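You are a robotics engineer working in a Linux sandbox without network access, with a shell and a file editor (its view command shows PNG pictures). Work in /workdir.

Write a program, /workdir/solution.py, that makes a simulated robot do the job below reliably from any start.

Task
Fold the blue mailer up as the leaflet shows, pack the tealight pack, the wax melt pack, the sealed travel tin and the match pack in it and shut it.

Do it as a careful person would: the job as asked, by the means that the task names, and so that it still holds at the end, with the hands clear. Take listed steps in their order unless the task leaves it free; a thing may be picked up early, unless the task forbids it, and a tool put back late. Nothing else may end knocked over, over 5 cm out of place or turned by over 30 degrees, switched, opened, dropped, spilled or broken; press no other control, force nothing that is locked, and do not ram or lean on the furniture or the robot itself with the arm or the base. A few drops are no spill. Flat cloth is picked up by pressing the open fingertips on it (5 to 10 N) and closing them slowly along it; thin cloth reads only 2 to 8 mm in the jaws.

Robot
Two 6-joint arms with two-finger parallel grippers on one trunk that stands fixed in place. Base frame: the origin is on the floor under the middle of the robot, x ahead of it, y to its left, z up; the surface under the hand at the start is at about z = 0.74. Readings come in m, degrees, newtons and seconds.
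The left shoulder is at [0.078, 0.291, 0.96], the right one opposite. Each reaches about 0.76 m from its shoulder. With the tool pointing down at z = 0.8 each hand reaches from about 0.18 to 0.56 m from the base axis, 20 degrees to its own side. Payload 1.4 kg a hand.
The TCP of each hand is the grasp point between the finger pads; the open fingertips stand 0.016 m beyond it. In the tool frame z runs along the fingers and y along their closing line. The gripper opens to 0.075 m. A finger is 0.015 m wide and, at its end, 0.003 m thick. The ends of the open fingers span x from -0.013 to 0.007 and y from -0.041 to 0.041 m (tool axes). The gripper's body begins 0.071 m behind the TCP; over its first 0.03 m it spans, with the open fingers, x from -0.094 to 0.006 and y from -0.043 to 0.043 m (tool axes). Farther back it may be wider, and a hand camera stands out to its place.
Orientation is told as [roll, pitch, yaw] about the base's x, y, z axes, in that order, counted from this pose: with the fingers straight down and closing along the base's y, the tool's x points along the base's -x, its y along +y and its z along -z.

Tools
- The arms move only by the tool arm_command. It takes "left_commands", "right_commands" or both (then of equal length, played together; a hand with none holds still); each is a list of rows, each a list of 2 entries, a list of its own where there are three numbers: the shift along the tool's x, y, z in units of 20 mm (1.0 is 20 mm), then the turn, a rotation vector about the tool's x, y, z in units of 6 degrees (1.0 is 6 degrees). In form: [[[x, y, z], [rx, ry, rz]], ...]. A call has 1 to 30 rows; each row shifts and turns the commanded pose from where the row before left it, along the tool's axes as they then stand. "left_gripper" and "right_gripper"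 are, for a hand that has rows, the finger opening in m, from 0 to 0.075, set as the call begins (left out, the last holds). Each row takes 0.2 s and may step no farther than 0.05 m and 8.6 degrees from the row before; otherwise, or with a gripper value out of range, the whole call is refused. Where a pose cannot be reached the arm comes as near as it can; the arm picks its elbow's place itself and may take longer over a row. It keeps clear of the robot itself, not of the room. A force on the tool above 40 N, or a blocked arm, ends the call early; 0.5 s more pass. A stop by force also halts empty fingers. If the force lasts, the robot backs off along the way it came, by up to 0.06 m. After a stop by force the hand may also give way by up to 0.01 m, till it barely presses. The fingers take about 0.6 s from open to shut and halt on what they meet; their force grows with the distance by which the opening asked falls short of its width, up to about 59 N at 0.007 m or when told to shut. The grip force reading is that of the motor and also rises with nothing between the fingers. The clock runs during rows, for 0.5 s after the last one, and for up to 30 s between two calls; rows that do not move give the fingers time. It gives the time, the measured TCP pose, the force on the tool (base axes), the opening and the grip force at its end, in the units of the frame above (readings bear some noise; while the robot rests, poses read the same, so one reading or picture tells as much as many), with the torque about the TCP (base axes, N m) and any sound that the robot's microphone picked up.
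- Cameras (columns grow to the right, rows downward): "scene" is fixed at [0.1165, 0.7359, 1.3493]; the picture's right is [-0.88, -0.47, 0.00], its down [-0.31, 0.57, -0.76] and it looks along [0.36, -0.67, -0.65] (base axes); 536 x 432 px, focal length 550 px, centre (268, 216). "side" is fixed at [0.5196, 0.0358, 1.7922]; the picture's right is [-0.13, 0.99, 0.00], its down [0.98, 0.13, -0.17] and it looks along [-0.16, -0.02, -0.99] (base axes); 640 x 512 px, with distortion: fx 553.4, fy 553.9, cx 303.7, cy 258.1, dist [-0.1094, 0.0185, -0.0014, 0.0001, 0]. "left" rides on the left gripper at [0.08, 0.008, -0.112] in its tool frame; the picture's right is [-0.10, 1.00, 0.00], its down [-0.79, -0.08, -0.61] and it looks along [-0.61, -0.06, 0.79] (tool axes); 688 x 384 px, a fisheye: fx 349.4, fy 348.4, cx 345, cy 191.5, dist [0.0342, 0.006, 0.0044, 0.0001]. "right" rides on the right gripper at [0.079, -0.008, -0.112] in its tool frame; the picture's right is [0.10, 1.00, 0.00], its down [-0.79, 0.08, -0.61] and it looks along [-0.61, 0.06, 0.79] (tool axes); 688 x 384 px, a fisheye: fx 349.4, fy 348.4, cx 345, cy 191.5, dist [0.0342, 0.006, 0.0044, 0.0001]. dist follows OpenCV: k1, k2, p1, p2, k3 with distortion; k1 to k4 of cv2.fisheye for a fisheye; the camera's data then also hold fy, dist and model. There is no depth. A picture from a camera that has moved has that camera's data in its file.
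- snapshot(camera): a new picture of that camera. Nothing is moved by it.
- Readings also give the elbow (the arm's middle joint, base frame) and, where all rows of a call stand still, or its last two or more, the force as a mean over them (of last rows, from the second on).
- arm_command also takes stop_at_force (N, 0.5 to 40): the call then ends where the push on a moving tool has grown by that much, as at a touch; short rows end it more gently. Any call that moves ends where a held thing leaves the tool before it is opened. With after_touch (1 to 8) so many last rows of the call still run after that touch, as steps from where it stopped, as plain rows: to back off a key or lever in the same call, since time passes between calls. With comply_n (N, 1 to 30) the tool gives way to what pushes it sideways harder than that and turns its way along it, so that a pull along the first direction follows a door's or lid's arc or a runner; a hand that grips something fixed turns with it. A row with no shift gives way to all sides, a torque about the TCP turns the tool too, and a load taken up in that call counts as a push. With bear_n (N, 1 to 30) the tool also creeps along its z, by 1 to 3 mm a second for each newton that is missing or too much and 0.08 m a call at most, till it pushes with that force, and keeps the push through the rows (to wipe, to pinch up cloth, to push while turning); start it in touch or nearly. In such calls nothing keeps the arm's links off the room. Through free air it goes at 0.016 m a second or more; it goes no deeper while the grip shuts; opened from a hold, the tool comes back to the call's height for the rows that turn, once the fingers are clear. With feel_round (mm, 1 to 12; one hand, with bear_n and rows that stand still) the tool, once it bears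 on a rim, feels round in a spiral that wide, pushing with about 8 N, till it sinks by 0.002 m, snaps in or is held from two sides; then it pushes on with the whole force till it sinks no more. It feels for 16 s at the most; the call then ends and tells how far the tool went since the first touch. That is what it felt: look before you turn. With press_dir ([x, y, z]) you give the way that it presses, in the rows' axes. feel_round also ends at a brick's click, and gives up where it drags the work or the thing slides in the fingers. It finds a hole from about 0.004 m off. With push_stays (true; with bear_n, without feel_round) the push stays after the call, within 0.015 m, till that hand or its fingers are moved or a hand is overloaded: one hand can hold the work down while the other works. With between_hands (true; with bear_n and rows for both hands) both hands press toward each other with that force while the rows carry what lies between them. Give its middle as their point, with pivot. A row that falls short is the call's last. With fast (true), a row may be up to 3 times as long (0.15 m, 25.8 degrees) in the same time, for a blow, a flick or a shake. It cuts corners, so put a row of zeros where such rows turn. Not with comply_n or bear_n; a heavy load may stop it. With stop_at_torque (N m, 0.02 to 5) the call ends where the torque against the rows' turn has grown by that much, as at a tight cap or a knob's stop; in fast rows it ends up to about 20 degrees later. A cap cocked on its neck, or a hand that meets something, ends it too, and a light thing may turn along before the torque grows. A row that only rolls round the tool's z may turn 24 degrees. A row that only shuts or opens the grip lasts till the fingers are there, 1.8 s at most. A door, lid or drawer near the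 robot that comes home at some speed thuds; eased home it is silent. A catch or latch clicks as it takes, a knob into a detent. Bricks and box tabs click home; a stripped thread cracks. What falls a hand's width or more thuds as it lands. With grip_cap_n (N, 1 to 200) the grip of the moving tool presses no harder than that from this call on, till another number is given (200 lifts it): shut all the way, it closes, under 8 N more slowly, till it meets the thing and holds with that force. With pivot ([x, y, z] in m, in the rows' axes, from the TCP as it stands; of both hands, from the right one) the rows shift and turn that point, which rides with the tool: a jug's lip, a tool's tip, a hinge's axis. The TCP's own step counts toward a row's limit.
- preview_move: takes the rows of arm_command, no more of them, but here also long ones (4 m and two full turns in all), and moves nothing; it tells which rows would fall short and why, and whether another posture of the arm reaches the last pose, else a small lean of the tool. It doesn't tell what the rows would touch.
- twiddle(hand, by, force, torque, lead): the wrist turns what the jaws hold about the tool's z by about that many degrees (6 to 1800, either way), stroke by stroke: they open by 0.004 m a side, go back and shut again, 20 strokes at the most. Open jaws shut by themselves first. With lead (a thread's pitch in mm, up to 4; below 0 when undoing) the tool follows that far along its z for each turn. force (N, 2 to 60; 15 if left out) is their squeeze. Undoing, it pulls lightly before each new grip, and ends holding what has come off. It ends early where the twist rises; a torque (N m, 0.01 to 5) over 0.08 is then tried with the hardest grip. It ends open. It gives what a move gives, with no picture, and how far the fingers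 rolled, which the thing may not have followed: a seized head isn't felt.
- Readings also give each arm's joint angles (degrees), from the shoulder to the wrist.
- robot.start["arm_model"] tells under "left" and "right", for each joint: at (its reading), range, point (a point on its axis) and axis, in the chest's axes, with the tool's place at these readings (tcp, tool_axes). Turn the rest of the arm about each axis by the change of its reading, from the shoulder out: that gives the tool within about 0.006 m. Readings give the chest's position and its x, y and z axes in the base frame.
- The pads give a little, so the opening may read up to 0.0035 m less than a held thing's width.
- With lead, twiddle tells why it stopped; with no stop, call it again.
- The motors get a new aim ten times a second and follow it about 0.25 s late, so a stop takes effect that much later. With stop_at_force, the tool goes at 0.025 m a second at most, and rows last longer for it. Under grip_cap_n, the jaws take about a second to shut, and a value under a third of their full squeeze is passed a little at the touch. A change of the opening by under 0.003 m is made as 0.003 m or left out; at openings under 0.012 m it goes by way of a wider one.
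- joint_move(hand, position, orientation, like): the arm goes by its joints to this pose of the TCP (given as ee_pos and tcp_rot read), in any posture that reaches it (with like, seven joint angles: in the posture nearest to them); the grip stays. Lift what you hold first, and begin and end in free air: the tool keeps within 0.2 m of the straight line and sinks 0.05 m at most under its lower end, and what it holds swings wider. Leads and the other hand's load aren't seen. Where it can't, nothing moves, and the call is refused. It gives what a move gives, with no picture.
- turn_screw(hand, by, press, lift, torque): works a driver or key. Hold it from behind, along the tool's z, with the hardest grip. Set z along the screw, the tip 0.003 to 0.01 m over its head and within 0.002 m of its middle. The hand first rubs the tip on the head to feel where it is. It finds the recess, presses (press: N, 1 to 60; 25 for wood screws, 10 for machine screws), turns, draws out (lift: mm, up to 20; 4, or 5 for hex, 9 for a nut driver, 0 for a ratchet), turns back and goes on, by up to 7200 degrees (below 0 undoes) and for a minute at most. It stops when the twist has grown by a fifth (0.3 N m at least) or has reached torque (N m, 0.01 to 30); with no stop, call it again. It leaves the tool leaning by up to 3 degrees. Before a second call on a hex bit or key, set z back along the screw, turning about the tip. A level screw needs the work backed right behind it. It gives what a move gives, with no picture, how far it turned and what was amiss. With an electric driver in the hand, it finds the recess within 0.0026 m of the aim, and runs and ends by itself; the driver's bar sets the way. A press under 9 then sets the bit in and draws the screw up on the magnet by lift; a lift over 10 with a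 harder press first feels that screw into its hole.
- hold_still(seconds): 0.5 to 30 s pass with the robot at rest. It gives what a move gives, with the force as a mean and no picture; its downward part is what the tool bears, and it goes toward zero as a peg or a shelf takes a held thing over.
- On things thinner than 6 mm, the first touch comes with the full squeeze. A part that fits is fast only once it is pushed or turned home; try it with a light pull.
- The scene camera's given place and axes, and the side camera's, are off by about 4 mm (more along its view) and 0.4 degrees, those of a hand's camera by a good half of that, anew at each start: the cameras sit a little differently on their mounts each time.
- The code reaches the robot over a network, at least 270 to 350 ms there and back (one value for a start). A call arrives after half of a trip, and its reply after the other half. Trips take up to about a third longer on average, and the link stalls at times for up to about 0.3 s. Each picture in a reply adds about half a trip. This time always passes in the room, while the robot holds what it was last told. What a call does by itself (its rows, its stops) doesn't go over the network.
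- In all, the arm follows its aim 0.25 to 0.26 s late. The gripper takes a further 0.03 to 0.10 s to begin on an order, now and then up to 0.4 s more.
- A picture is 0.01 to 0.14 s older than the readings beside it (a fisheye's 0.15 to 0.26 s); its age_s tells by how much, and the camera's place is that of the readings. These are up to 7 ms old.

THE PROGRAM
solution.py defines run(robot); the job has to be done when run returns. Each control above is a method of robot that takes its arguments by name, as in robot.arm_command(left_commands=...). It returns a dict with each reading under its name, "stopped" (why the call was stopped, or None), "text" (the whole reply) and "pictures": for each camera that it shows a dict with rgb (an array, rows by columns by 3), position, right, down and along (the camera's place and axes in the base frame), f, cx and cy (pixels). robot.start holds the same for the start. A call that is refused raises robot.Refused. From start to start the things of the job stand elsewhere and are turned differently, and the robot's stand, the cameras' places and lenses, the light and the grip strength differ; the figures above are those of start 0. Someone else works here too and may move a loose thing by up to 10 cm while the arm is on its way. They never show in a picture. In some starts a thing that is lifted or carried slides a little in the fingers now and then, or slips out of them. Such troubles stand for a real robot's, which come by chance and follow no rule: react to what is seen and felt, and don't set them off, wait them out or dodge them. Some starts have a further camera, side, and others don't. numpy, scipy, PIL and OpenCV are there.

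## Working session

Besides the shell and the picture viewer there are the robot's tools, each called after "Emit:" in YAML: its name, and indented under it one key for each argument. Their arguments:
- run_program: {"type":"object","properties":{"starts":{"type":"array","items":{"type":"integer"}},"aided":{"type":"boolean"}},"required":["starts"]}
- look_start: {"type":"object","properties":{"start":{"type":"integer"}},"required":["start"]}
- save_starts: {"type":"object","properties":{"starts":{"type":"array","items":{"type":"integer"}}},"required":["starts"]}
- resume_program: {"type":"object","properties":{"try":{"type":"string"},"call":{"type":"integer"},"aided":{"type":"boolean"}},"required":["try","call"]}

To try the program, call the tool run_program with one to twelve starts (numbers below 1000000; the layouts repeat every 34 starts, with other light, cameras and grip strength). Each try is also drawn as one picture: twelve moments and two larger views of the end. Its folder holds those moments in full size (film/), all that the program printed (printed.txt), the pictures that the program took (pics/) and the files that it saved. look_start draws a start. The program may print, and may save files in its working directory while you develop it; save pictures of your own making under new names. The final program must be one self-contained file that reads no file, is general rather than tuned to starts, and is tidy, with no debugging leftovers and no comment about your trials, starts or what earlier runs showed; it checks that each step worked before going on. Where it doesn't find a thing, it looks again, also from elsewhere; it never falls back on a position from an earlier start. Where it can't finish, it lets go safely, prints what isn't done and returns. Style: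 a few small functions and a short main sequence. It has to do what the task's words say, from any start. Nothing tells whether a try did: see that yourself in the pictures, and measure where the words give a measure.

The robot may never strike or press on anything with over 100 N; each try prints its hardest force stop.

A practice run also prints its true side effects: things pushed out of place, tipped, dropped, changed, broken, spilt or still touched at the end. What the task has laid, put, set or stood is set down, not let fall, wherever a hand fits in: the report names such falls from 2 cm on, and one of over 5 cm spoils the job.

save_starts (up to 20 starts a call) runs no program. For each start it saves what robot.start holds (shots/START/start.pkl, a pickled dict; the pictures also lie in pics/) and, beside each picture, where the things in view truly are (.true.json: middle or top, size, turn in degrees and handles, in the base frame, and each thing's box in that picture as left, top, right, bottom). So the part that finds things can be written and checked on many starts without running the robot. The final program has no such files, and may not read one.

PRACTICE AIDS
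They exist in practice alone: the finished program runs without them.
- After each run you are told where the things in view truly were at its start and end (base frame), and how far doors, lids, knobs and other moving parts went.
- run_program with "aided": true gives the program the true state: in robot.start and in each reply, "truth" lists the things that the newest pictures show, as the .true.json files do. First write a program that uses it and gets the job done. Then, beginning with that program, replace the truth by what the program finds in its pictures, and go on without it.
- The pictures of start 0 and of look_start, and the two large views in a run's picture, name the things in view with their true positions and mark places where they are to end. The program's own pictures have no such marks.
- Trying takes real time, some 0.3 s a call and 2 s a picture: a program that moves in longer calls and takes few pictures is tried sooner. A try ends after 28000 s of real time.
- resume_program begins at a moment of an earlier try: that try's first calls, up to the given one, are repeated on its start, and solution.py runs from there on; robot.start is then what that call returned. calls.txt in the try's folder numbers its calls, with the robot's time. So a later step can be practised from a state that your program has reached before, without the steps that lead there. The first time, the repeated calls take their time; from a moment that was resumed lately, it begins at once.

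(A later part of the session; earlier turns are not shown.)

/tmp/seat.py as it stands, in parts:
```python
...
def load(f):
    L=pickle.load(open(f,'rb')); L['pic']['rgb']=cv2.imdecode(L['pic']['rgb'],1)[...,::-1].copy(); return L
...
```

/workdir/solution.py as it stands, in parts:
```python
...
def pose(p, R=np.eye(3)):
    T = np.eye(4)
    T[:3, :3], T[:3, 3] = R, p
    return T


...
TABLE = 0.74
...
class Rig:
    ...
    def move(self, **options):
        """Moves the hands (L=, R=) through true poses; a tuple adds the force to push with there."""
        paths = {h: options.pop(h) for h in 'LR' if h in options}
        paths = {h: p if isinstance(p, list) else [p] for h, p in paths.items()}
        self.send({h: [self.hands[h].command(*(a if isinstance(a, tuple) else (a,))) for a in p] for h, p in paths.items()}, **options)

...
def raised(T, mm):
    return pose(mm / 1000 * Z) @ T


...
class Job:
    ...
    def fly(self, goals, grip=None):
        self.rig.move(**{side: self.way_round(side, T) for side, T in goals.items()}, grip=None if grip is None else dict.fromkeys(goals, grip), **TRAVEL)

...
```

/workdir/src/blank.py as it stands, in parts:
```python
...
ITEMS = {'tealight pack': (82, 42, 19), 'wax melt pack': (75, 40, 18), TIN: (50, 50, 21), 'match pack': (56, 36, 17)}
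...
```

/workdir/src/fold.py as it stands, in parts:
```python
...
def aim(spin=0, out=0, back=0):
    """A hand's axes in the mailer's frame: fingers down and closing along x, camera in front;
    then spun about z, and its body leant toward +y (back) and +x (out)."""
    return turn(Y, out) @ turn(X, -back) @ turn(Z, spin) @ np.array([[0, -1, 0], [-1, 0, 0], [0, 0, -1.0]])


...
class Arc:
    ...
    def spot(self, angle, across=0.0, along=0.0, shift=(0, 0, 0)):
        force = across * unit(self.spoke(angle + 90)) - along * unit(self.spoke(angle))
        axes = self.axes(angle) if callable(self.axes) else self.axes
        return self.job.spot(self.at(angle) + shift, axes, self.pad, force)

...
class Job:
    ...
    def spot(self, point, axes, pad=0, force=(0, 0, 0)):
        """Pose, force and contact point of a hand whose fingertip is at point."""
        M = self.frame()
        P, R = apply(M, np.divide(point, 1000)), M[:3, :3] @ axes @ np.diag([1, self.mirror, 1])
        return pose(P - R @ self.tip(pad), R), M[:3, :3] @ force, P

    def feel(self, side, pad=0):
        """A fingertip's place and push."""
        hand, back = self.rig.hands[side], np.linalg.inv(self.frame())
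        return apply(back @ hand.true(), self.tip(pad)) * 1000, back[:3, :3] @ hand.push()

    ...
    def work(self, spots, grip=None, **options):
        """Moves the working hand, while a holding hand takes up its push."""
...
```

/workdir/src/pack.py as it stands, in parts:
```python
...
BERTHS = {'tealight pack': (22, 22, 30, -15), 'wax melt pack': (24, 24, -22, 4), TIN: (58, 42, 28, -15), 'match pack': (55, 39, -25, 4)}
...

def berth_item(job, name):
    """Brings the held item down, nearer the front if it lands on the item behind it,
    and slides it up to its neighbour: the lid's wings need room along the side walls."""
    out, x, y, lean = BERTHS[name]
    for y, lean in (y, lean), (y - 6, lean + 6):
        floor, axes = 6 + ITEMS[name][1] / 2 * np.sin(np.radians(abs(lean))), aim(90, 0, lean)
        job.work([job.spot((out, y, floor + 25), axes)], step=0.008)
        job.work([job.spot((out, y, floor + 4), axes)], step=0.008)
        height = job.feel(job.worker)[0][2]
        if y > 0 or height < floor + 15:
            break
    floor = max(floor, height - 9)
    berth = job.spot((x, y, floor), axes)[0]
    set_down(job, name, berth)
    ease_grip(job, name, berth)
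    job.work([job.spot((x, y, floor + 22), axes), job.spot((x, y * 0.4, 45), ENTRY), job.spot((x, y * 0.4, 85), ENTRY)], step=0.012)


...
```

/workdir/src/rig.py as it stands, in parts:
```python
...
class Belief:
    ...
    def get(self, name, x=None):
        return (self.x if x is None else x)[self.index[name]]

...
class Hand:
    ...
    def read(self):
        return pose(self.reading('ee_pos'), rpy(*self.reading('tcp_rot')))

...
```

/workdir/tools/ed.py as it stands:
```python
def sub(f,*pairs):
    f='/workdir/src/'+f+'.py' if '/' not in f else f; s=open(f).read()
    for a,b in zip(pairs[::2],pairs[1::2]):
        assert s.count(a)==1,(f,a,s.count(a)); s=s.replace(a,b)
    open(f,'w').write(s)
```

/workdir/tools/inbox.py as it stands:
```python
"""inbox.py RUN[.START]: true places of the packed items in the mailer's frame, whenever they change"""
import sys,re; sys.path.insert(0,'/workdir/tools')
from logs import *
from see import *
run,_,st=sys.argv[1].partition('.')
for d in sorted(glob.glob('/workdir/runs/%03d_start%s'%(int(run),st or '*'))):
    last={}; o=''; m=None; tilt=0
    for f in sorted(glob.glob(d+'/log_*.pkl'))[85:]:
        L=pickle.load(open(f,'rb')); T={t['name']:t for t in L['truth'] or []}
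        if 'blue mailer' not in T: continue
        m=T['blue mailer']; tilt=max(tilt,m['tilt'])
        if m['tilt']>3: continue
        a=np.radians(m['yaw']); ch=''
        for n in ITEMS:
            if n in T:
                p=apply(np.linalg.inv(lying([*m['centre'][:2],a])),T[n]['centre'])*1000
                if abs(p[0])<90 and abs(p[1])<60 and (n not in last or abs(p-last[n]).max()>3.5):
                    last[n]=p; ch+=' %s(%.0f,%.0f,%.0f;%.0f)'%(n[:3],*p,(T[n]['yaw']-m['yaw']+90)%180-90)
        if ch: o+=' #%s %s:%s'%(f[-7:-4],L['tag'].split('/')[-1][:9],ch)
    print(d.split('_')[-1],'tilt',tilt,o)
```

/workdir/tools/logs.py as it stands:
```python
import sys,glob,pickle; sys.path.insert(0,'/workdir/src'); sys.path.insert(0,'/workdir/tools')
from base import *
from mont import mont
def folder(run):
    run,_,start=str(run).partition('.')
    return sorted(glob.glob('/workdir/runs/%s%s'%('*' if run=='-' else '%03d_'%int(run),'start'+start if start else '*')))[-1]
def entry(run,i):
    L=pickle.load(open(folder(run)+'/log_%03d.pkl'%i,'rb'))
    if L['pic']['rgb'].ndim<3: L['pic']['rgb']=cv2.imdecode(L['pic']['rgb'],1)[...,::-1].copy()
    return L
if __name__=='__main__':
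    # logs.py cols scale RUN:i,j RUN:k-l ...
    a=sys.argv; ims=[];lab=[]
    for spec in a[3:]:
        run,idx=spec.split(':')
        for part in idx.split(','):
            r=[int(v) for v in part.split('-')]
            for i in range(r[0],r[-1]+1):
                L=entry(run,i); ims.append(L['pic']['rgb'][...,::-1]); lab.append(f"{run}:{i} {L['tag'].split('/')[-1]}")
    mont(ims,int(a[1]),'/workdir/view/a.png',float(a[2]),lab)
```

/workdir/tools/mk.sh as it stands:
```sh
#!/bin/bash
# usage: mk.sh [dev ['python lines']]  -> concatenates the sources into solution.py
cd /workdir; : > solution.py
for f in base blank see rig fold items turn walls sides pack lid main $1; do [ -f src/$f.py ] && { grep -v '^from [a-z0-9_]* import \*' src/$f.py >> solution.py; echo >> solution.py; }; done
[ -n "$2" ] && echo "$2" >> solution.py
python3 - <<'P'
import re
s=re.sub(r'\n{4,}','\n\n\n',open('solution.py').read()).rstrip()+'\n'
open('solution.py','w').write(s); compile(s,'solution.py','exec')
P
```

```bash
cd /workdir; python3 tools/inbox.py 085; for d in runs/085_start*; do echo "${d#*start}: "; grep 'berth_item' $d/log.txt | cut -c8-120; done; grep 'press_lid\|wedge lid' runs/085_start93/log.txt | tail -24 | cut -c1-120; sed -n 1,75p src/blank.py
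```

```text
start70 tilt 0  #101 lower_int: tea(-16,3,88;-1) #103 in_mailer: tea(-19,16,12;-2) #105 lower_int: wax(-15,-11,87;-1) #107 in_mailer: tea(-17,27,12;-4) wax(-22,-27,12;-3) #109 lower_int: sea(28,-5,90;-42) #111 in_mailer: tea(-25,28,12;-6) sea(41,15,13;-39) #115 lower_int: mat(24,-11,85;-1) #117 in_mailer: sea(39,28,13;-35) mat(42,-32,11;2) #145 hover: wax(-23,-30,12;-3)
start93 tilt 0  #104 lower_int: tea(-13,0,91;0) #106 in_mailer: tea(-19,7,12;-1) #108 lower_int: wax(-17,-18,88;-1) #110 in_mailer: wax(-19,-34,21;-1) #117 lower_int: sea(41,-7,92;-82) #119 in_mailer: wax(-19,-34,12;-1) sea(46,8,13;-71) #121 lower_int: mat(29,-17,89;1) #123 in_mailer: mat(47,-35,21;-1) #148 fold_wing: mat(47,-34,11;1)
70: 
c324   lower_into_mailer/berth_item  | L 20 15 36 e -2 -1 -0 F -0.1 -0.0 -0.2 w40.9
c325   lower_into_mailer/berth_item  | L 20 17 15 e -2 1 -0 F -0.4 0.3 -0.4 w40.9
c326   berth_item/set_down  | L 20 15 11 e -2 -1 0 F -0.3 0.9 -3.1 w40.9
c327   berth_item/ease_grip  | L 20 16 12 e -2 -0 0 F -0.3 0.2 -0.5 w49.9
c328   lower_into_mailer/berth_item  | L 21 5 77 e -1 -1 -8 F -0.1 -1.2 2.4 w49.9
c344   lower_into_mailer/berth_item  | L 21 -22 32 e -3 0 -0 F 0.3 -0.7 0.4 w38.9
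c345   lower_into_mailer/berth_item  | L 19 -20 28 e -5 2 17 F -0.2 0.8 -6.4 w38.9
c346   lower_into_mailer/berth_item  | L 22 -28 32 e -2 -0 -2 F -0.1 -0.6 0.7 w38.9
c347   lower_into_mailer/berth_item  | L 19 -26 17 e -5 2 4 F -0.0 -0.5 -1.5 w38.9
c348   berth_item/set_down  | L 19 -25 15 e -5 3 6 F 0.1 -0.1 -4.6 w38.9
c349   berth_item/ease_grip  | L 20 -25 14 e -4 3 5 F 0.0 -0.2 -2.0 w48.0
c350   lower_into_mailer/berth_item  | L 24 -12 80 e 0 -1 -5 F -0.1 -0.8 1.7 w48.0
c366   lower_into_mailer/berth_item  | R 59 15 38 e 1 -2 1 F -0.1 0.0 -0.5 w49.1
c367   lower_into_mailer/berth_item  | R 56 14 19 e -2 -3 2 F -0.1 0.6 -1.5 w49.1
c368   berth_item/set_down  | R 42 13 16 e 0 -4 4 F -0.1 1.3 -4.7 w49.1
c369   berth_item/ease_grip  | R 42 14 17 e -0 -3 4 F -0.1 1.2 -2.2 w58.1
c370   lower_into_mailer/berth_item  | R 42 5 83 e 0 -2 -2 F -0.1 -0.2 0.5 w58.1
c398   lower_into_mailer/berth_item  | R 52 -28 35 e -3 -3 3 F -0.0 -0.5 -0.9 w35.0
c399   lower_into_mailer/berth_item  | R 52 -27 32 e -3 -2 21 F 0.4 0.8 -8.1 w35.0
c400   lower_into_mailer/berth_item  | R 54 -33 37 e -1 -2 3 F -0.0 -0.5 -0.7 w35.0
c401   lower_into_mailer/berth_item  | R 53 -31 20 e -2 -0 7 F -0.1 -0.3 -2.5 w35.0
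c402   berth_item/set_down  | R 40 -30 14 e 1 1 3 F -0.3 -0.6 -3.3 w35.0
c403   berth_item/ease_grip  | R 40 -30 15 e 1 1 4 F -0.2 -0.5 -1.1 w44.0
c404   lower_into_mailer/berth_item  | R 39 -15 83 e -0 -3 -2 F -0.4 -0.2 0.3 w44.0
93: 
c334   lower_into_mailer/berth_item  | L 22 14 41 e -0 -2 5 F 0.3 0.8 -1.6 w40.9
c335   lower_into_mailer/berth_item  | L 20 14 21 e -2 -2 6 F 0.1 1.4 -2.4 w40.9
c336   berth_item/set_down  | L 22 10 14 e -0 -6 2 F 0.2 1.3 -3.7 w40.9
c337   berth_item/ease_grip  | L 22 12 14 e 0 -4 1 F 0.2 0.6 -0.8 w49.9
c338   lower_into_mailer/berth_item  | L 25 4 83 e 3 -2 -2 F 0.2 -0.1 0.7 w49.9
c354   lower_into_mailer/berth_item  | L 20 -23 38 e -4 -1 5 F 0.3 0.1 -1.9 w39.2
c355   lower_into_mailer/berth_item  | L 19 -22 30 e -5 -0 19 F 0.1 0.9 -7.0 w39.2
c356   lower_into_mailer/berth_item  | L 22 -27 38 e -2 1 4 F 0.1 -0.4 -1.2 w39.2
c357   lower_into_mailer/berth_item  | L 19 -25 32 e -5 3 18 F 0.1 0.1 -6.5 w39.2
c358   berth_item/set_down  | L 19 -25 32 e -5 3 9 F 0.2 -0.2 -5.6 w39.2
c359   berth_item/ease_grip  | L 21 -26 31 e -3 2 8 F 0.1 -0.5 -2.8 w48.2
c360   lower_into_mailer/berth_item  | L 26 -15 83 e 2 -4 -2 F 0.0 0.2 0.2 w48.2
c394   lower_into_mailer/berth_item  | R 55 14 38 e -3 -3 0 F 0.4 0.2 -0.4 w49.5
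c395   lower_into_mailer/berth_item  | R 56 16 20 e -2 -1 3 F 0.4 0.7 -1.4 w49.5
c396   berth_item/set_down  | R 43 11 10 e 1 -6 -2 F 0.4 0.7 -2.2 w49.5
c397   berth_item/ease_grip  | R 42 15 13 e 0 -2 1 F 0.2 0.5 -0.4 w58.5
c398   lower_into_mailer/berth_item  | R 45 5 79 e 3 -2 -6 F 0.1 -1.0 2.2 w58.5
c414   lower_into_mailer/berth_item  | R 53 -27 35 e -2 -2 2 F 0.5 -0.1 -0.5 w35.0
c415   lower_into_mailer/berth_item  | R 52 -27 30 e -3 -2 18 F 0.7 1.3 -6.5 w35.0
c416   lower_into_mailer/berth_item  | R 54 -31 35 e -1 -0 1 F 0.1 -0.1 -0.3 w35.0
c417   lower_into_mailer/berth_item  | R 53 -29 31 e -2 2 18 F 0.7 0.3 -5.9 w35.0
c418   berth_item/set_down  | R 44 -31 32 e 5 0 10 F 0.1 0.1 -5.3 w35.0
c419   berth_item/ease_grip  | R 44 -31 32 e 5 0 10 F 0.1 0.1 -2.7 w44.0
c420   lower_into_mailer/berth_item  | R 41 -14 80 e 2 -1 -5 F 0.2 -0.8 1.9 w44.0
 920.0 c522     wedge lid 58 tuck 113
 921.3 c523     wedge lid 64 tuck 115
 922.5 c524     wedge lid 70 tuck 116
 923.8 c525     wedge lid 74 tuck 119
 928.5 c528   shut_lid/press_lid  | L 4 -47 74 e 7 0 -8 F 0.4 -1.0 -1.2 w64.0
 928.5 c528     wedge lid 84 tuck 16
 933.0 c529   shut_lid/press_lid  | L 2 -48 72 e 5 1 6 F -3.5 0.3 -16.7 w63.8
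 933.0 c529     wedge lid 85 tuck 13
 939.0 c530   shut_lid/press_lid  | L -2 -37 179 e 1 0 -5 F 0.8 -0.5 1.7 w63.8
 960.8 c546   shut_lid/press_lid  | L 10 -58 76 e 13 -9 -3 F -2.8 1.2 -6.4 w63.8
 960.8 c546     wedge lid 83 tuck 8
 965.3 c547   shut_lid/press_lid  | L 0 -53 74 e 3 -2 11 F -4.9 1.5 -19.2 w63.6
 965.3 c547     wedge lid 83 tuck 12
 970.9 c548   shut_lid/press_lid  | L -4 -39 177 e -1 1 -6 F 1.4 -0.7 2.3 w63.8
 992.6 c564   shut_lid/press_lid  | L 9 -60 77 e 13 -11 -4 F -2.9 1.2 -6.2 w63.8
 992.6 c564     wedge lid 83 tuck 8
 997.0 c565   shut_lid/press_lid  | L 1 -53 74 e 4 -2 10 F -4.6 1.2 -18.8 w63.6
 997.0 c565     wedge lid 83 tuck 12
1002.6 c566   shut_lid/press_lid  | L -4 -40 179 e -1 -1 -4 F 0.8 -0.3 1.4 w63.8
1025.2 c582   shut_lid/press_lid  | L 9 -59 76 e 12 -11 -4 F -2.7 1.0 -5.6 w63.6
1025.2 c582     wedge lid 83 tuck 7
1029.9 c583   shut_lid/press_lid  | L 1 -54 74 e 4 -3 10 F -4.6 1.1 -18.5 w63.8
1029.9 c583     wedge lid 83 tuck 12
1035.7 c584   shut_lid/press_lid  | L -3 -39 175 e 1 -0 -7 F 1.0 -0.8 2.4 w63.8
from base import *

TABLE = 0.74
CARD = 0.0025
TIN = 'sealed travel tin'
ITEMS = {'tealight pack': (82, 42, 19), 'wax melt pack': (75, 40, 18), TIN: (50, 50, 21), 'match pack': (56, 36, 17)}


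def mirrored(points):
    return points + [(-x, y) for x, y in points[::-1]]


def build_panels():
    """name -> (parent, point on the crease, its axis, outline) in mm, in the flat blank's frame; the base tips about its back edge."""
    X, Y = np.array([1.0, 0, 0]), np.array([0, 1.0, 0])
    panels = {
        'base': (None, (0, 59), -X, mirrored([(93, -59), (93, 59)])),
        'front': ('base', (0, -59), -X, mirrored([(0, -106), (6, -108), (9, -112), (10, -116.5), (90, -116.5), (90, -59)])),
        'back': ('base', (0, 59), X, mirrored([(90, 59), (90, 117)])),
        'lid': ('back', (0, 117), X, mirrored([(82, 117), (82, 231.4)])),
        'tuck': ('lid', (0, 231.4), X, mirrored([(77.5, 231.4), (77.5, 264), (75, 273), (69, 280), (60, 283)])),
    }
    ear = [(90, 62), (140, 62), (145, 66), (145, 98), (121, 112), (90, 115)]
    for side, s in (('L', -1), ('R', 1)):
        parts = {
            'outer': ('base', 93.2, [(93.2, -59.5), (151.2, -59.5), (151.2, 59.5), (93.2, 59.5)]),
            'top': ('outer' + side, 151.2, [(151.2, -55.5), (158, -55.5), (158, 55.5), (151.2, 55.5)]),
            'inner': ('top' + side, 158, [(158, -55.5), (214, -52.5), (214, 52.5), (158, 55.5)]),
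            'fear': ('front', 90, [(x, -y) for x, y in ear[::-1]]),
            'bear': ('back', 90, ear),
            'wing': ('lid', 82, [(82, 120), (92, 122), (103, 129), (113, 139), (122, 152), (131, 168), (131, 207), (82, 225)]),
        }
        for name, (parent, x, outline) in parts.items():
            panels[name + side] = (parent, (s * x, 0), -s * Y, [(s * u, v) for u, v in outline][::s])
    return panels


PANELS = build_panels()


def crease_pose(name, angle):
    _, point, axis, _ = PANELS[name]
    R, p = turn(axis, angle), np.array([*point, CARD * 500]) / 1000
    return pose(p - R @ p, R)


def panel_pose(name, angles):
    parent = PANELS[name][0]
    return (panel_pose(parent, angles) if parent else np.eye(4)) @ crease_pose(name, angles[name])


def panel_poses(angles):
    poses = {}
    for name, (parent, *_) in PANELS.items():
        poses[name] = poses.get(parent, np.eye(4)) @ crease_pose(name, angles.get(name, 0.0))
    return poses
```

```bash
cd /workdir && python3 - <<'E'
import sys; sys.path.insert(0,'tools')
from ed import sub
s=open('src/pack.py').read()
a=s.index('def berth_item'); b=s.index('    berth = job.spot')
s=s[:a]+'''def berth_item(job, name):
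    """Brings the held item down, nearer the front if it lands on the item behind it, and slides it
    up to its neighbours: the lid's wings and tuck flap need room along the walls."""
    out, x, y, lean = BERTHS[name]
    floor, axes = 6 + ITEMS[name][1] / 2 * np.sin(np.radians(abs(lean))), aim(90, 0, lean)
    for forward in (0, 6, 10) if y < 0 else (0,):
        for above in 25, 4:
            job.work([job.spot((out, y - forward, floor + above), aim(90, 0, lean + forward))], step=0.008)
        height = job.feel(job.worker)[0][2]
        if height < floor + 15:
            break
    floor = max(floor, height - 9)
'''+s[b:]
open('src/pack.py','w').write(s)
E
sed -n 17,36p src/pack.py; tools/mk.sh dev 'DEV.retry=True; BERTHS[TIN]=(58,42,18,-15); BERTHS["tealight pack"]=(22,22,19,-15)'
```

```text
def berth_item(job, name):
    """Brings the held item down, nearer the front if it lands on the item behind it, and slides it
    up to its neighbours: the lid's wings and tuck flap need room along the walls."""
    out, x, y, lean = BERTHS[name]
    floor, axes = 6 + ITEMS[name][1] / 2 * np.sin(np.radians(abs(lean))), aim(90, 0, lean)
    for forward in (0, 6, 10) if y < 0 else (0,):
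        for above in 25, 4:
            job.work([job.spot((out, y - forward, floor + above), aim(90, 0, lean + forward))], step=0.008)
        height = job.feel(job.worker)[0][2]
        if height < floor + 15:
            break
    floor = max(floor, height - 9)
    berth = job.spot((x, y, floor), axes)[0]
    set_down(job, name, berth)
    ease_grip(job, name, berth)
    job.work([job.spot((x, y, floor + 22), axes), job.spot((x, y * 0.4, 45), ENTRY), job.spot((x, y * 0.4, 85), ENTRY)], step=0.012)


def lower_into_mailer(job, name):
```

Emit:
run_program:
  starts: [93,95]
  aided: true

```text
start 93: the program ran to its end; ended at 987 s after 549 calls; force stops 0; side effects: none; picture: runs/086_start93/film.png
truly, at the start (base frame, m): blue mailer middle [0.457, 0.11, 0.741], turned -88.0 degrees; tealight pack middle [0.566, 0.313, 0.749], turned 149.0 degrees; blue mailer inside top [0.461, 0.11, 0.743], turned -88.0 degrees; wax melt pack middle [0.371, 0.403, 0.749], turned 166.0 degrees; sealed travel tin middle [0.634, -0.186, 0.75], turned -155.0 degrees; match pack middle [0.487, -0.231, 0.748], turned -86.0 degrees; blue mailer left front ear middle [0.366, 0.223, 0.741], turned to -0.0 degrees (shut 90.0, open 0.0); blue mailer front wall middle [0.369, 0.107, 0.741], turned to 0.0 degrees (shut 90.0, open 0.0); blue mailer left outer wall middle [0.453, 0.233, 0.741], turned to -0.0 degrees (shut 90.0, open 0.0); blue mailer left wall top middle [0.452, 0.265, 0.741], turned to 0.0 degrees (shut 90.0, open 0.0); blue votive cup middle [0.44, -0.46, 0.766], turned -90.0 degrees; blue mailer left inner wall middle [0.45, 0.297, 0.741], turned to 0.0 degrees (shut 90.0, open 0.0); green votive cup middle [0.44, -0.56, 0.766],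 turned -90.0 degrees; blue mailer left back ear middle [0.54, 0.229, 0.741], turned to 0.0 degrees (shut 90.0, open 0.0); blue mailer right front ear middle [0.375, -0.009, 0.741], turned to -0.0 degrees (shut 90.0, open 0.0); blue mailer back wall middle [0.545, 0.113, 0.741], turned to -0.0 degrees (shut 90.0, open 0.0)
truly, at the end (base frame, m): blue votive cup middle [0.44, -0.46, 0.766], turned -90.0 degrees; blue mailer left wall top middle [0.414, 0.101, 0.8], turned to 80.5 degrees (shut 90.0, open 0.0); blue mailer left outer wall middle [0.414, 0.105, 0.771], turned to 89.6 degrees (shut 90.0, open 0.0); blue mailer right wall top middle [0.415, -0.079, 0.8], turned to 80.3 degrees (shut 90.0, open 0.0); blue mailer left inner wall middle [0.414, 0.098, 0.772], turned to 98.7 degrees (shut 90.0, open 0.0); blue mailer right outer wall middle [0.415, -0.082, 0.771], turned to 89.6 degrees (shut 90.0, open 0.0); blue mailer right inner wall middle [0.415, -0.075, 0.772], turned to 98.9 degrees (shut 90.0, open 0.0); blue mailer right lid wing middle [0.415, -0.07, 0.776], turned to 92.5 degrees (shut 90.0, open 0.0); green votive cup middle [0.44, -0.56, 0.766], turned -90.0 degrees; white votive cup middle [0.54, -0.46, 0.766], turned -90.0 degrees; blue mailer front wall middle [0.355, 0.011, 0.77], turned to 89.2 degrees (shut 90.0, open 0.0); blue mailer lid middle [0.415, 0.011, 0.797], turned to 91.1 degrees (shut 90.0, open 0.0); red votive cup middle [0.54, -0.56, 0.766], turned -90.0 degrees
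truly, parts that move: blue mailer left front ear turns from 90 (shut) to 0 (open) degrees: -0 at the start, -15.9 to 166.3 on the way, 89.5 at the end; blue mailer front wall turns from 90 (shut) to 0 (open) degrees: 0 at the start, 0 to 142.3 on the way, 89.2 at the end; blue mailer left outer wall turns from 90 (shut) to 0 (open) degrees: -0 at the start, -0 to 90.6 on the way, 89.6 at the end; blue mailer left wall top turns from 90 (shut) to 0 (open) degrees: 0 at the start, 0 to 92.2 on the way, 80.5 at the end; blue mailer left inner wall turns from 90 (shut) to 0 (open) degrees: 0 at the start, 0 to 111.4 on the way, 98.7 at the end; blue mailer left back ear turns from 90 (shut) to 0 (open) degrees: 0 at the start, -17.4 to 172 on the way, 89.5 at the end; blue mailer right front ear turns from 90 (shut) to 0 (open) degrees: -0 at the start, -15.9 to 166.4 on the way, 89.5 at the end; blue mailer back wall turns from 90 (shut) to 0 (open) degrees: -0 at the start, -0 to 142.5 on the way, 90.5 at the end
END 982.3

start 95: the program ran to its end; ended at 1033 s after 566 calls; force stops 0; side effects: none; picture: runs/086_start95/film.png
truly, at the start (base frame, m): blue mailer middle [0.465, -0.037, 0.741], turned -107.0 degrees; tealight pack middle [0.529, 0.236, 0.749], turned -172.0 degrees; blue mailer inside top [0.469, -0.038, 0.743], turned -107.0 degrees; wax melt pack middle [0.635, 0.189, 0.749], turned -111.0 degrees; sealed travel tin middle [0.582, -0.395, 0.75], turned -132.0 degrees; match pack middle [0.583, -0.275, 0.748], turned -89.0 degrees; blue mailer right front ear middle [0.348, -0.122, 0.741], turned to -0.0 degrees (shut 90.0, open 0.0); blue mailer right wall top middle [0.419, -0.185, 0.741], turned to 0.0 degrees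 (shut 90.0, open 0.0); blue mailer right outer wall middle [0.429, -0.154, 0.741], turned to -0.0 degrees (shut 90.0, open 0.0); blue mailer right inner wall middle [0.41, -0.215, 0.741], turned to 0.0 degrees (shut 90.0, open 0.0); blue mailer right back ear middle [0.513, -0.174, 0.741], turned to 0.0 degrees (shut 90.0, open 0.0); blue mailer front wall middle [0.382, -0.011, 0.741], turned to 0.0 degrees (shut 90.0, open 0.0); blue mailer back wall middle [0.549, -0.064, 0.741], turned to -0.0 degrees (shut 90.0, open 0.0); blue mailer right lid wing middle [0.602, -0.188, 0.741], turned to 0.0 degrees (shut 90.0, open 0.0); blue mailer left front ear middle [0.417, 0.099, 0.741], turned to -0.0 degrees (shut 90.0, open 0.0); blue mailer left outer wall middle [0.502, 0.08, 0.741], turned to -0.0 degrees (shut 90.0, open 0.0)
truly, at the end (base frame, m): blue mailer middle [0.411, 0.001, 0.741], turned -87.0 degrees; blue mailer left wall top middle [0.406, 0.092, 0.8], turned to 80.8 degrees (shut 90.0, open 0.0); blue mailer right wall top middle [0.416, -0.089, 0.8], turned to 81.4 degrees (shut 90.0, open 0.0); blue mailer left outer wall middle [0.406, 0.095, 0.771], turned to 89.6 degrees (shut 90.0, open 0.0); blue mailer left inner wall middle [0.406, 0.088, 0.772], turned to 98.4 degrees (shut 90.0, open 0.0); blue mailer left lid wing middle [0.406, 0.083, 0.776], turned to 91.3 degrees (shut 90.0, open 0.0); blue mailer right outer wall middle [0.416, -0.092, 0.771], turned to 89.6 degrees (shut 90.0, open 0.0); blue mailer right inner wall middle [0.416, -0.085, 0.772], turned to 97.8 degrees (shut 90.0, open 0.0); blue mailer right lid wing middle [0.415, -0.08, 0.776], turned to 90.7 degrees (shut 90.0, open 0.0); blue votive cup middle [0.49, -0.56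, 0.766], turned -90.0 degrees; blue mailer front wall middle [0.351, -0.002, 0.77], turned to 89.3 degrees (shut 90.0, open 0.0); blue mailer tuck flap middle [0.354, -0.002, 0.769], turned to 88.4 degrees (shut 90.0, open 0.0); blue mailer lid middle [0.411, 0.001, 0.797], turned to 91.2 degrees (shut 90.0, open 0.0); blue mailer back wall middle [0.469, 0.005, 0.771], turned to 91.1 degrees (shut 90.0, open 0.0); white votive cup middle [0.59, -0.56, 0.766], turned -90.0 degrees; green votive cup middle [0.49, -0.66, 0.766], turned -90.0 degrees
truly, parts that move: blue mailer right front ear turns from 90 (shut) to 0 (open) degrees: -0 at the start, -25.8 to 165.9 on the way, 89.5 at the end; blue mailer right wall top turns from 90 (shut) to 0 (open) degrees: 0 at the start, 0 to 98.9 on the way, 81.4 at the end; blue mailer right outer wall turns from 90 (shut) to 0 (open) degrees: -0 at the start, -0.5 to 90.6 on the way, 89.6 at the end; blue mailer right inner wall turns from 90 (shut) to 0 (open) degrees: 0 at the start, 0 to 110.1 on the way, 97.8 at the end; blue mailer right back ear turns from 90 (shut) to 0 (open) degrees: 0 at the start, -42 to 172 on the way, 89.5 at the end; blue mailer front wall turns from 90 (shut) to 0 (open) degrees: 0 at the start, 0 to 145.9 on the way, 89.3 at the end; blue mailer back wall turns from 90 (shut) to 0 (open) degrees: -0 at the start, -0 to 150.2 on the way, 91.1 at the end; blue mailer right lid wing turns from 90 (shut) to 0 (open) degrees: 0 at the start, 0 to 172 on the way, 90.7 at the end
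retry at 682 c362: stopped in row 9 (left hand): the arm was blocked; the commanded pose 
END 1027.9
```

```bash
cd /workdir; python3 tools/inbox.py 086; for d in runs/086_start*; do echo "${d#*start}: "; grep 'berth_item' $d/log.txt | cut -c8-105 | sed 's/lower_into_mailer.//'; done; grep -B14 -A12 'WITHDRAW' runs/086_start95/log.txt | cut -c1-200
```

```text
start93 tilt 0  #107 lower_int: tea(-17,1,89;1) #109 in_mailer: tea(-18,12,12;-5) #113 lower_int: wax(-18,-15,84;-5) #115 in_mailer: tea(-13,31,12;-9) wax(-27,-20,12;-15) #119 lower_int: sea(33,-7,91;-60) #121 in_mailer: tea(-19,29,12;-11) sea(44,6,13;-48) #123 lower_int: mat(32,-20,87;-2) #125 in_mailer: mat(43,-32,22;-1) #150 fold_wing: mat(42,-35,22;-2)
start95 tilt 0  #105 lower_int: tea(-21,8,90;1) #107 in_mailer: tea(-25,20,12;-1) #118 lower_int: wax(-22,-8,87;0) #120 in_mailer: tea(-25,31,12;0) wax(-27,-24,12;-2) #124 lower_int: sea(30,-3,88;2) #126 in_mailer: sea(43,20,13;4) #128 lower_int: mat(28,-6,90;0) #130 in_mailer: sea(41,31,13;4) mat(39,-26,11;1)
93: 
c341   berth_item  | L 21 18 38 e -1 -1 2 F 0.3 -0.3 -0.6 w40.9
c342   berth_item  | L 21 19 18 e -1 0 2 F 0.1 -0.0 -0.8 w40.9
c343   berth_item/set_down  | L 22 17 14 e 0 -2 2 F -0.2 0.8 -3.7 w40.9
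c344   berth_item/ease_grip  | L 22 18 13 e 0 -1 2 F 0.0 -0.1 -0.6 w49.9
c345   berth_item  | L 25 6 78 e 3 -1 -7 F -0.1 -1.7 2.5 w49.9
c368   berth_item  | L 21 -23 33 e -3 -1 1 F 0.2 -0.5 -0.2 w39.2
c369   berth_item  | L 20 -22 29 e -4 0 18 F -0.1 0.8 -6.4 w39.2
c370   berth_item  | L 23 -27 31 e -1 1 -2 F 0.1 -1.0 0.7 w39.2
c371   berth_item  | L 22 -26 24 e -2 2 13 F -0.1 -0.4 -4.5 w39.2
c372   berth_item  | L 24 -29 30 e 0 3 -2 F 0.1 -0.9 0.9 w39.2
c373   berth_item  | L 22 -27 18 e -2 5 7 F 0.1 -0.9 -2.2 w38.9
c374   berth_item/set_down  | L 28 -23 14 e 4 -1 5 F -0.5 0.8 -4.4 w39.2
c375   berth_item/ease_grip  | L 28 -22 14 e 4 -0 5 F -0.6 0.3 -1.9 w48.0
c376   berth_item  | L 26 -10 78 e 2 -1 -7 F 0.0 -1.5 2.4 w48.2
c404   berth_item  | R 58 16 38 e -0 -2 1 F 0.2 -0.3 -0.2 w49.5
c405   berth_item  | R 58 19 20 e -0 1 4 F 0.3 0.5 -1.3 w49.5
c406   berth_item/set_down  | R 41 14 15 e -1 -4 3 F 0.5 1.2 -4.0 w49.5
c407   berth_item/ease_grip  | R 42 17 15 e 0 -1 3 F 0.3 0.5 -1.0 w58.5
c408   berth_item  | R 43 5 82 e 1 -3 -3 F 0.1 -0.6 1.0 w58.5
c424   berth_item  | R 50 -23 37 e -5 2 5 F 0.4 -0.4 -1.5 w35.0
c425   berth_item  | R 51 -23 32 e -4 2 21 F 0.9 1.2 -7.0 w35.0
c426   berth_item  | R 52 -29 35 e -3 2 3 F 0.2 -0.6 -0.8 w35.0
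c427   berth_item  | R 52 -28 34 e -3 3 23 F 0.9 0.3 -7.1 w35.0
c428   berth_item  | R 54 -36 36 e -1 -1 4 F 0.4 -0.8 -0.6 w35.0
c429   berth_item  | R 53 -34 35 e -2 1 24 F 1.1 -0.2 -7.0 w35.0
c430   berth_item/set_down  | R 43 -31 33 e 4 -6 7 F -0.3 1.5 -5.2 w35.0
c431   berth_item/ease_grip  | R 41 -26 30 e 2 -1 4 F -0.3 0.9 -1.7 w44.0
c432   berth_item  | R 40 -11 81 e 1 -1 -4 F -0.1 -0.1 1.0 w44.0
95: 
c346   berth_item  | L 23 19 41 e 1 0 5 F 0.4 0.5 -1.2 w41.5
c347   berth_item  | L 21 20 22 e -1 1 6 F 0.4 0.8 -1.9 w41.5
c348   berth_item/set_down  | L 24 16 15 e 2 -3 2 F 0.5 0.6 -3.3 w41.5
c349   berth_item/ease_grip  | L 22 18 16 e -0 -1 3 F 0.3 0.8 -1.2 w50.3
c350   berth_item  | L 24 7 84 e 2 -1 -1 F 0.1 0.1 0.4 w50.3
c401   berth_item  | L 23 -22 34 e -1 -0 2 F 0.2 -0.2 -0.4 w39.1
c402   berth_item  | L 22 -21 31 e -2 1 20 F 0.6 0.3 -6.6 w39.1
c403   berth_item  | L 24 -28 33 e -0 -0 0 F -0.1 -0.3 0.0 w39.1
c404   berth_item  | L 22 -26 18 e -2 2 6 F 0.1 -0.3 -2.2 w39.1
c405   berth_item/set_down  | L 24 -23 12 e 0 -1 3 F 0.3 0.7 -3.9 w39.1
c406   berth_item/ease_grip  | L 24 -21 11 e 0 1 2 F 0.3 0.1 -0.5 w48.1
c407   berth_item  | L 27 -9 81 e 3 -1 -4 F -0.0 -0.7 1.7 w48.1
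c435   berth_item  | R 59 17 38 e 1 -1 1 F 0.0 -0.2 -0.2 w49.3
c436   berth_item  | R 59 19 19 e 1 1 2 F -0.0 -0.1 -0.6 w49.3
c437   berth_item/set_down  | R 45 16 14 e 3 -2 2 F -0.1 0.8 -3.4 w49.3
c438   berth_item/ease_grip  | R 43 19 14 e 1 1 2 F -0.0 0.3 -0.7 w58.5
c439   berth_item  | R 42 7 81 e 0 -1 -4 F 0.0 -0.9 1.7 w58.3
c455   berth_item  | R 53 -26 35 e -2 -1 2 F 0.2 -0.2 -0.7 w35.0
c456   berth_item  | R 52 -25 31 e -3 0 19 F 0.5 0.8 -7.4 w35.0
c457   berth_item  | R 54 -33 34 e -1 -2 2 F 0.1 -0.3 -0.4 w35.0
c458   berth_item  | R 53 -31 18 e -2 -0 7 F 0.1 -0.1 -2.4 w35.0
c459   berth_item/set_down  | R 38 -29 11 e -1 -4 2 F 0.1 0.5 -3.2 w35.0
c460   berth_item/ease_grip  | R 40 -28 9 e 1 -3 1 F 0.0 0.3 -0.2 w44.0
c461   berth_item  | R 40 -12 81 e 1 -2 -4 F 0.0 -0.2 1.3 w44.0
 649.5 c347   lower_into_mailer/berth_item  | L 21 20 22 e -1 1 6 F 0.4 0.8 -1.9 w41.5
 651.3 c348   berth_item/set_down  | L 24 16 15 e 2 -3 2 F 0.5 0.6 -3.3 w41.5
 653.0 c349   berth_item/ease_grip  | L 22 18 16 e -0 -1 3 F 0.3 0.8 -1.2 w50.3
 655.4 c350   lower_into_mailer/berth_item  | L 24 7 84 e 2 -1 -1 F 0.1 0.1 0.4 w50.3
 659.4 c353   pack_items/pack_item  | L 175 -32 86 e 0 3 1 F 0.1 0.3 -0.5 w75.0
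 660.4 c354   park/fly  | R -332 -111 175 e -1 -0 -0 F -0.2 -0.2 0.3 w40.5
 666.3 c355   come_over/fly  | L 175 212 65 e 2 1 4 F 0.7 0.3 -0.6 w75.0
 666.3 c356 #108 ITEM pick/come_over  | wax me 635 194 38 err 1 2 -0
 669.0 c357   put_aside/pick  | L 199 246 13 e -0 4 9 F 0.5 1.3 -1.9 w66.0
 673.2 c358   put_aside/pick  | L 198 242 6 e -0 0 2 F 0.6 0.9 -0.5 w39.3
 674.6 c359   pack_item/put_aside  | L 201 234 29 e 2 -8 -17 F -0.5 0.9 2.4 w39.3
 674.6 c360 !! put_aside/fly stopped in row 9 (left hand): the arm was blocked; the commanded pose is now the measured one
 679.4 c361   attempt/put_back  | L 307 42 85 e 1 -0 -2 F -0.0 0.3 0.6 w39.3
 679.4 c362 !! put_back/fly  left hand out of reach, approached as far as the arm can: row 9 (row 9: the arm can't take that pose from this posture; short by 0.01 m and 0.0 degrees)
 682.1 c362 !! WITHDRAW stopped in row 9 (left hand): the arm was blocked; the commanded pose 
 682.1 c363 #109 PEEK failed at 394 -0 269 err -0 2 -1 front=90(?) back=89(89) outerL=90(90) topL=80(81) innerL=99(98) fearL=90(?) bearL=90(90) outerR=90(?) topR=80(80) innerR=99(?) fearR=90(90) bearR
 685.7 c366 !! attempt/withdraw  left hand out of reach, approached as far as the arm can: row 10 (row 10: the arm can't take that pose from this posture; short by 0.011 m and 0.0 degrees)
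 692.1 c367   park/fly  | L 327 -120 172 e -1 -1 -2 F -0.1 -0.1 2.3 w57.1
 692.1 c367 joint_move
 694.2 c369   park/fly  | R -331 -111 175 e -0 0 -0 F -0.2 -0.2 0.3 w40.5
 694.2 c369 joint_move
 695.2 c374 #113 LOOK attempt/regain n883 ag0.97 at 392 -0 271 err 0 2 -0 1.4s
 699.6 c375   park/fly  | R -328 -117 174 e 0 0 -1 F -0.2 0.0 0.5 w40.5
 703.5 c376   come_over/fly  | L 166 215 64 e -2 1 3 F 0.6 0.6 -0.6 w75.0
 703.5 c377 #114 ITEM pick/come_over  | wax me 585 264 43 err 1 1 2
 706.7 c378   come_over/fly  | L 245 178 72 e 2 1 4 F 0.3 -0.2 -0.8 w75.0
 706.7 c379 #115 ITEM pick/come_over  | wax me 585 264 41 err 1 1 0
```

```bash
cd /workdir && sed -n 354,368p runs/086_start95/calls.txt | cut -c1-260; grep 'c360\|c362 !!\|c366' runs/086_start95/log.txt | cut -c1-420; python3 tools/logs.py 3 0.9 086.95:108,109,113,114 && python3 - <<'E'
import pickle,sys
sys.path.insert(0,'/workdir/src')
import numpy as np
np.set_printoptions(precision=3,suppress=True)
for n in (108,109,113,114):
    L=pickle.load(open('/workdir/runs/086_start95/log_%03d.pkl'%n,'rb'))
    print(n,L['cam'],[(t['name'],t.get('centre') or t.get('top'),t.get('yaw')) for t in L['truth'] if 'mailer' not in t['name'] and 'cup' not in t['name']], L['true']['L'][:3,3].round(4), L['true']['L'][:3,2], L['w'])
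E
grep -c 'was blocked' runs/07[3-9]_*/log.txt runs/08*/log.txt 2>/dev/null | grep -v ':0'
```

```text
354 660.4 s arm_command
355 666.3 s arm_command
356 666.6 s snapshot
357 669.0 s arm_command
358 673.2 s arm_command
359 674.6 s arm_command
360 677.9 s arm_command
361 679.4 s arm_command
362 682.1 s arm_command
363 682.4 s snapshot
364 684.1 s arm_command
365 685.7 s arm_command
366 688.5 s arm_command
367 692.1 s arm_command
368 693.1 s joint_move
 674.6 c360 !! put_aside/fly stopped in row 9 (left hand): the arm was blocked; the commanded pose is now the measured one
 679.4 c362 !! put_back/fly  left hand out of reach, approached as far as the arm can: row 9 (row 9: the arm can't take that pose from this posture; short by 0.01 m and 0.0 degrees)
 682.1 c362 !! WITHDRAW stopped in row 9 (left hand): the arm was blocked; the commanded pose 
 685.7 c366 !! attempt/withdraw  left hand out of reach, approached as far as the arm can: row 10 (row 10: the arm can't take that pose from this posture; short by 0.011 m and 0.0 degrees)
108 left [('tealight pack', [0.414, 0.023, 0.752], 89.0), ('wax melt pack', [0.634, 0.192, 0.749], -142.0), ('sealed travel tin', [0.582, -0.395, 0.75], -132.0), ('match pack', [0.432, -0.335, 0.748], -179.0)] [0.601 0.168 0.818] [ 0.467  0.345 -0.814] {'L': 0.075, 'R': 0.0405}
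109 scene [('tealight pack', [0.414, 0.023, 0.752], 89.0), ('wax melt pack', [0.666, 0.195, 0.825], -142.0), ('sealed travel tin', [0.582, -0.395, 0.75], -132.0), ('match pack', [0.432, -0.335, 0.748], -179.0)] [0.631 0.199 0.797] [ 0.454  0.357 -0.817] {'L': 0.0393, 'R': 0.0405}
113 side [('tealight pack', [0.411, 0.023, 0.752], 90.0), ('wax melt pack', [0.638, 0.202, 0.749], -143.0), ('sealed travel tin', [0.582, -0.395, 0.75], -132.0), ('match pack', [0.432, -0.335, 0.748], -179.0)] [0.278 0.334 0.93 ] [ 0.059 -0.008 -0.998] {'L': 0.0571, 'R': 0.0405}
114 left [('tealight pack', [0.411, 0.023, 0.752], 90.0), ('wax melt pack', [0.584, 0.263, 0.749], -139.0), ('sealed travel tin', [0.582, -0.395, 0.75], -132.0), ('match pack', [0.432, -0.335, 0.748], -179.0)] [0.599 0.164 0.817] [ 0.468  0.346 -0.813] {'L': 0.075, 'R': 0.0405}
runs/086_start95/log.txt:2
```

View /workdir/view/a.png

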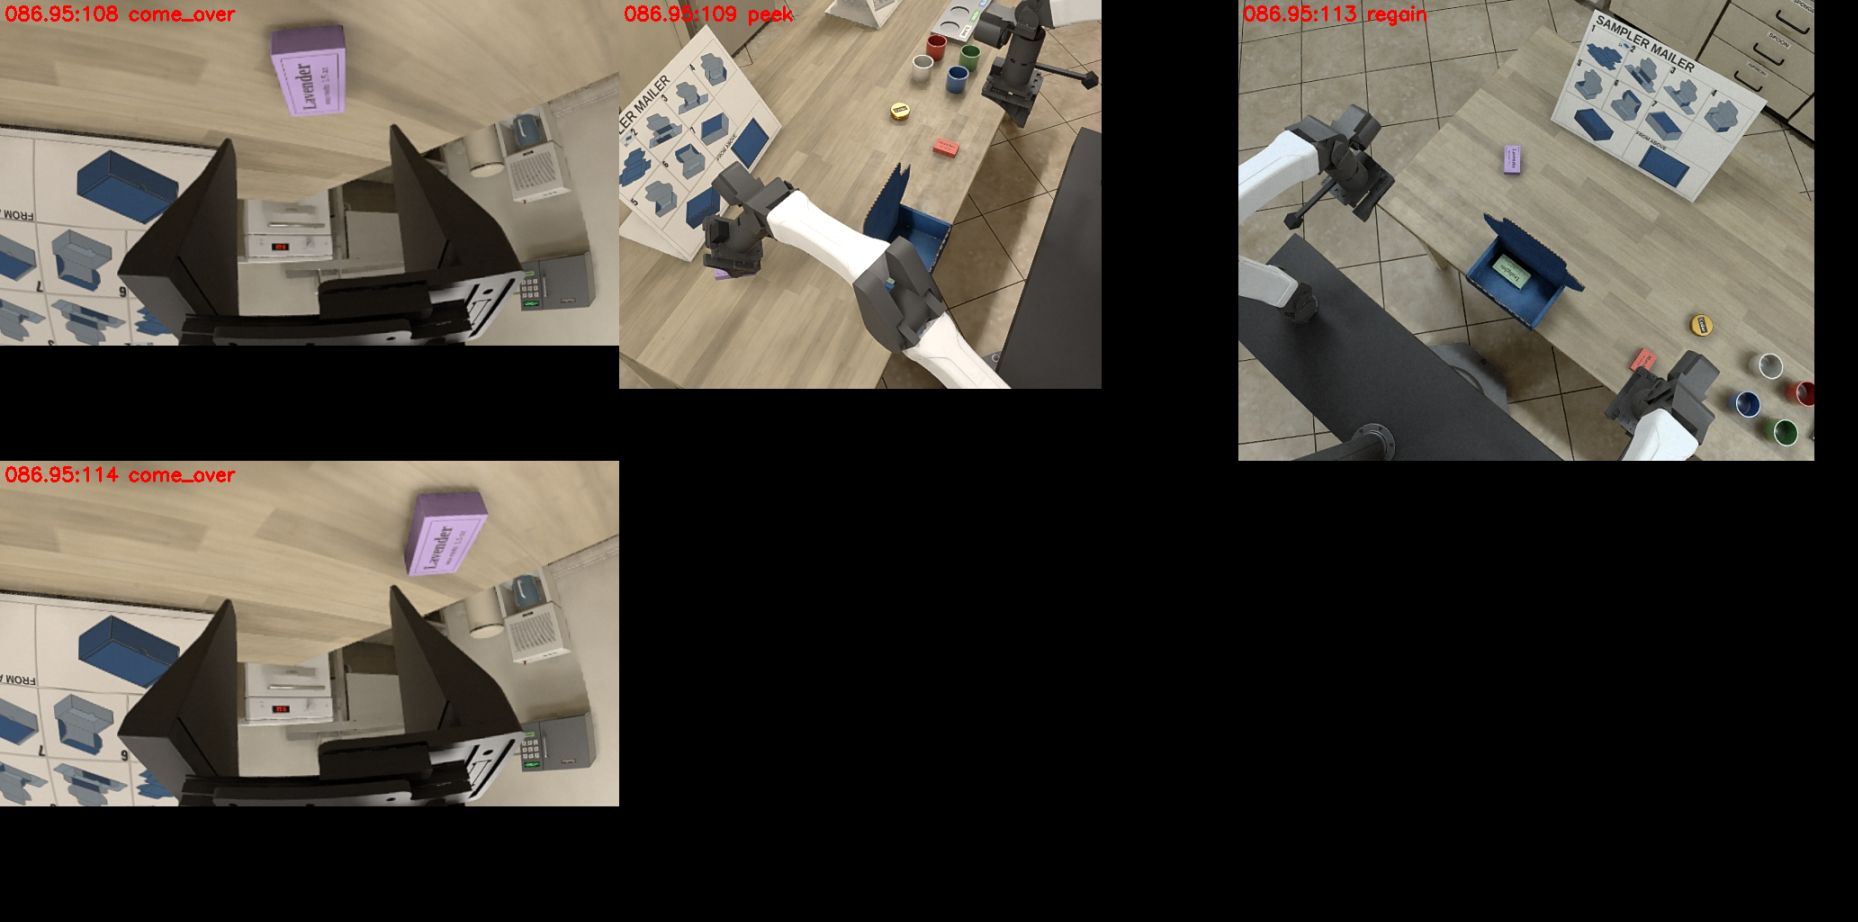

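```bash
cd /workdir && python3 - <<'E'
import sys; sys.path.insert(0,'tools')
from ed import sub
sub('items', '''def set_down(job, name, T):''', '''def lifted(T):
    """Above T and drawn back along the fingers, which eases an outstretched arm."""
    return raised(T @ pose(-0.03 * Z), 18)


def set_down(job, name, T):''')
sub('items', '''        job.rig.move(**{side: raised(now, max(0, 1000 * (TABLE + 0.1 - now[2, 3])))}, step=0.012)
        job.fly({side: raised(T, 40)})
        set_down(job, name, T)
''', '''        with suppress(Failed):
            job.rig.move(**{side: raised(now, max(0, 1000 * (TABLE + 0.1 - now[2, 3])))}, step=0.012)
        for _ in range(2):
            with suppress(Failed):
                job.fly({side: lifted(T)})
                break
        set_down(job, name, T)
''')
sub('items', "        job.rig.move(**{side: raised(goal, 40)})\n", "        job.rig.move(**{side: lifted(goal)})\n")
sub('items', "(T, raised(T, 40), T @ pose(-0.07 * Z))", "(T, lifted(T), T @ pose(-0.07 * Z))")
sub('items', "        job.fly({side: raised(goal, 40)})\n", "        job.fly({side: lifted(goal)})\n")
E
sed -n '/^def lifted/,/^def free_spots/p;/^def put_aside/,/^def spin_of/p' src/items.py; tools/mk.sh && wc -l solution.py && grep -n 'DEV\|truth\|pickle\|open(\|import ' solution.py; python3 -c "import solution" && cp solution.py old/solution_087.py && cp -r src old/src_087
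```

```text
def lifted(T):
    """Above T and drawn back along the fingers, which eases an outstretched arm."""
    return raised(T @ pose(-0.03 * Z), 18)


def set_down(job, name, T):
    """Lowers the held item till it stands. Tells whether it has got down as far as T."""
    job.rig.move(**{SIDE[name]: [raised(T, 8), (T, -2.5 * Z, T[:3, 3])]}, step=0.008, wait=1)
    return job.rig.hands[SIDE[name]].true()[2, 3] - T[2, 3] < 0.01


def ease_grip(job, name, T):
    side, job.carried = SIDE[name], None
    job.rig.move(**{side: T}, grip={side: min(75, max(job.rig.hands[side].opening(), ITEMS[name][1] - 2) + 9)}, grip_cap_n=200, wait=3)


def put_back(job):
    """After a mishap: sets an item that is still in the jaws down where it was taken from."""
    if job.carried and holds(job, job.carried[0]):
        name, T = job.carried
        side, now = SIDE[name], job.rig.hands[SIDE[name]].true()
        with suppress(Failed):
            job.rig.move(**{side: raised(now, max(0, 1000 * (TABLE + 0.1 - now[2, 3])))}, step=0.012)
        for _ in range(2):
            with suppress(Failed):
                job.fly({side: lifted(T)})
                break
        set_down(job, name, T)
        ease_grip(job, name, T)


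def free_spots(job, name, busy):
def put_aside(job, name, busy):
    """Moves an item to a free spot on its side of the table."""
    side, hand = SIDE[name], job.rig.hands[SIDE[name]]
    held = None if next(free_spots(job, name, busy), None) is None else pick(job, name)
    if held is None:
        return
    start = goal = hand.true()
    for _ in range(3):
        job.rig.move(**{side: lifted(goal)})
        goals = (lying(spot + [0, 0, half]) @ np.linalg.inv(held) for spot in free_spots(job, name, busy) for half in (0, np.pi))
        goal = next((T for T in goals if -60 < spin_of(side, T) < 120 and all(map(hand.reaches, (T, lifted(T), T @ pose(-0.07 * Z))))), start)
        job.fly({side: lifted(goal)})
        if not holds(job, name) or set_down(job, name, goal):
            break
        busy = np.vstack([busy, (*goal[:2, 3], 0.05)])
    if holds(job, name):
        job.items[name] = place_of(goal @ held)
        ease_grip(job, name, goal)
    job.rig.move(**{side: goal @ pose(-0.07 * Z)}, grip_cap_n=200)
    job.rig.send({}, grip={side: 75}, wait=2)
    if name not in glance(job, side):
        seek_items(job, [name])


def spin_of(side, T):
1959 solution.py
1:import re
2:from contextlib import suppress
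3:from itertools import product
5:import numpy as np
6:import cv2
7:from scipy.optimize import least_squares
8:from scipy.spatial.transform import Rotation as Rot
```

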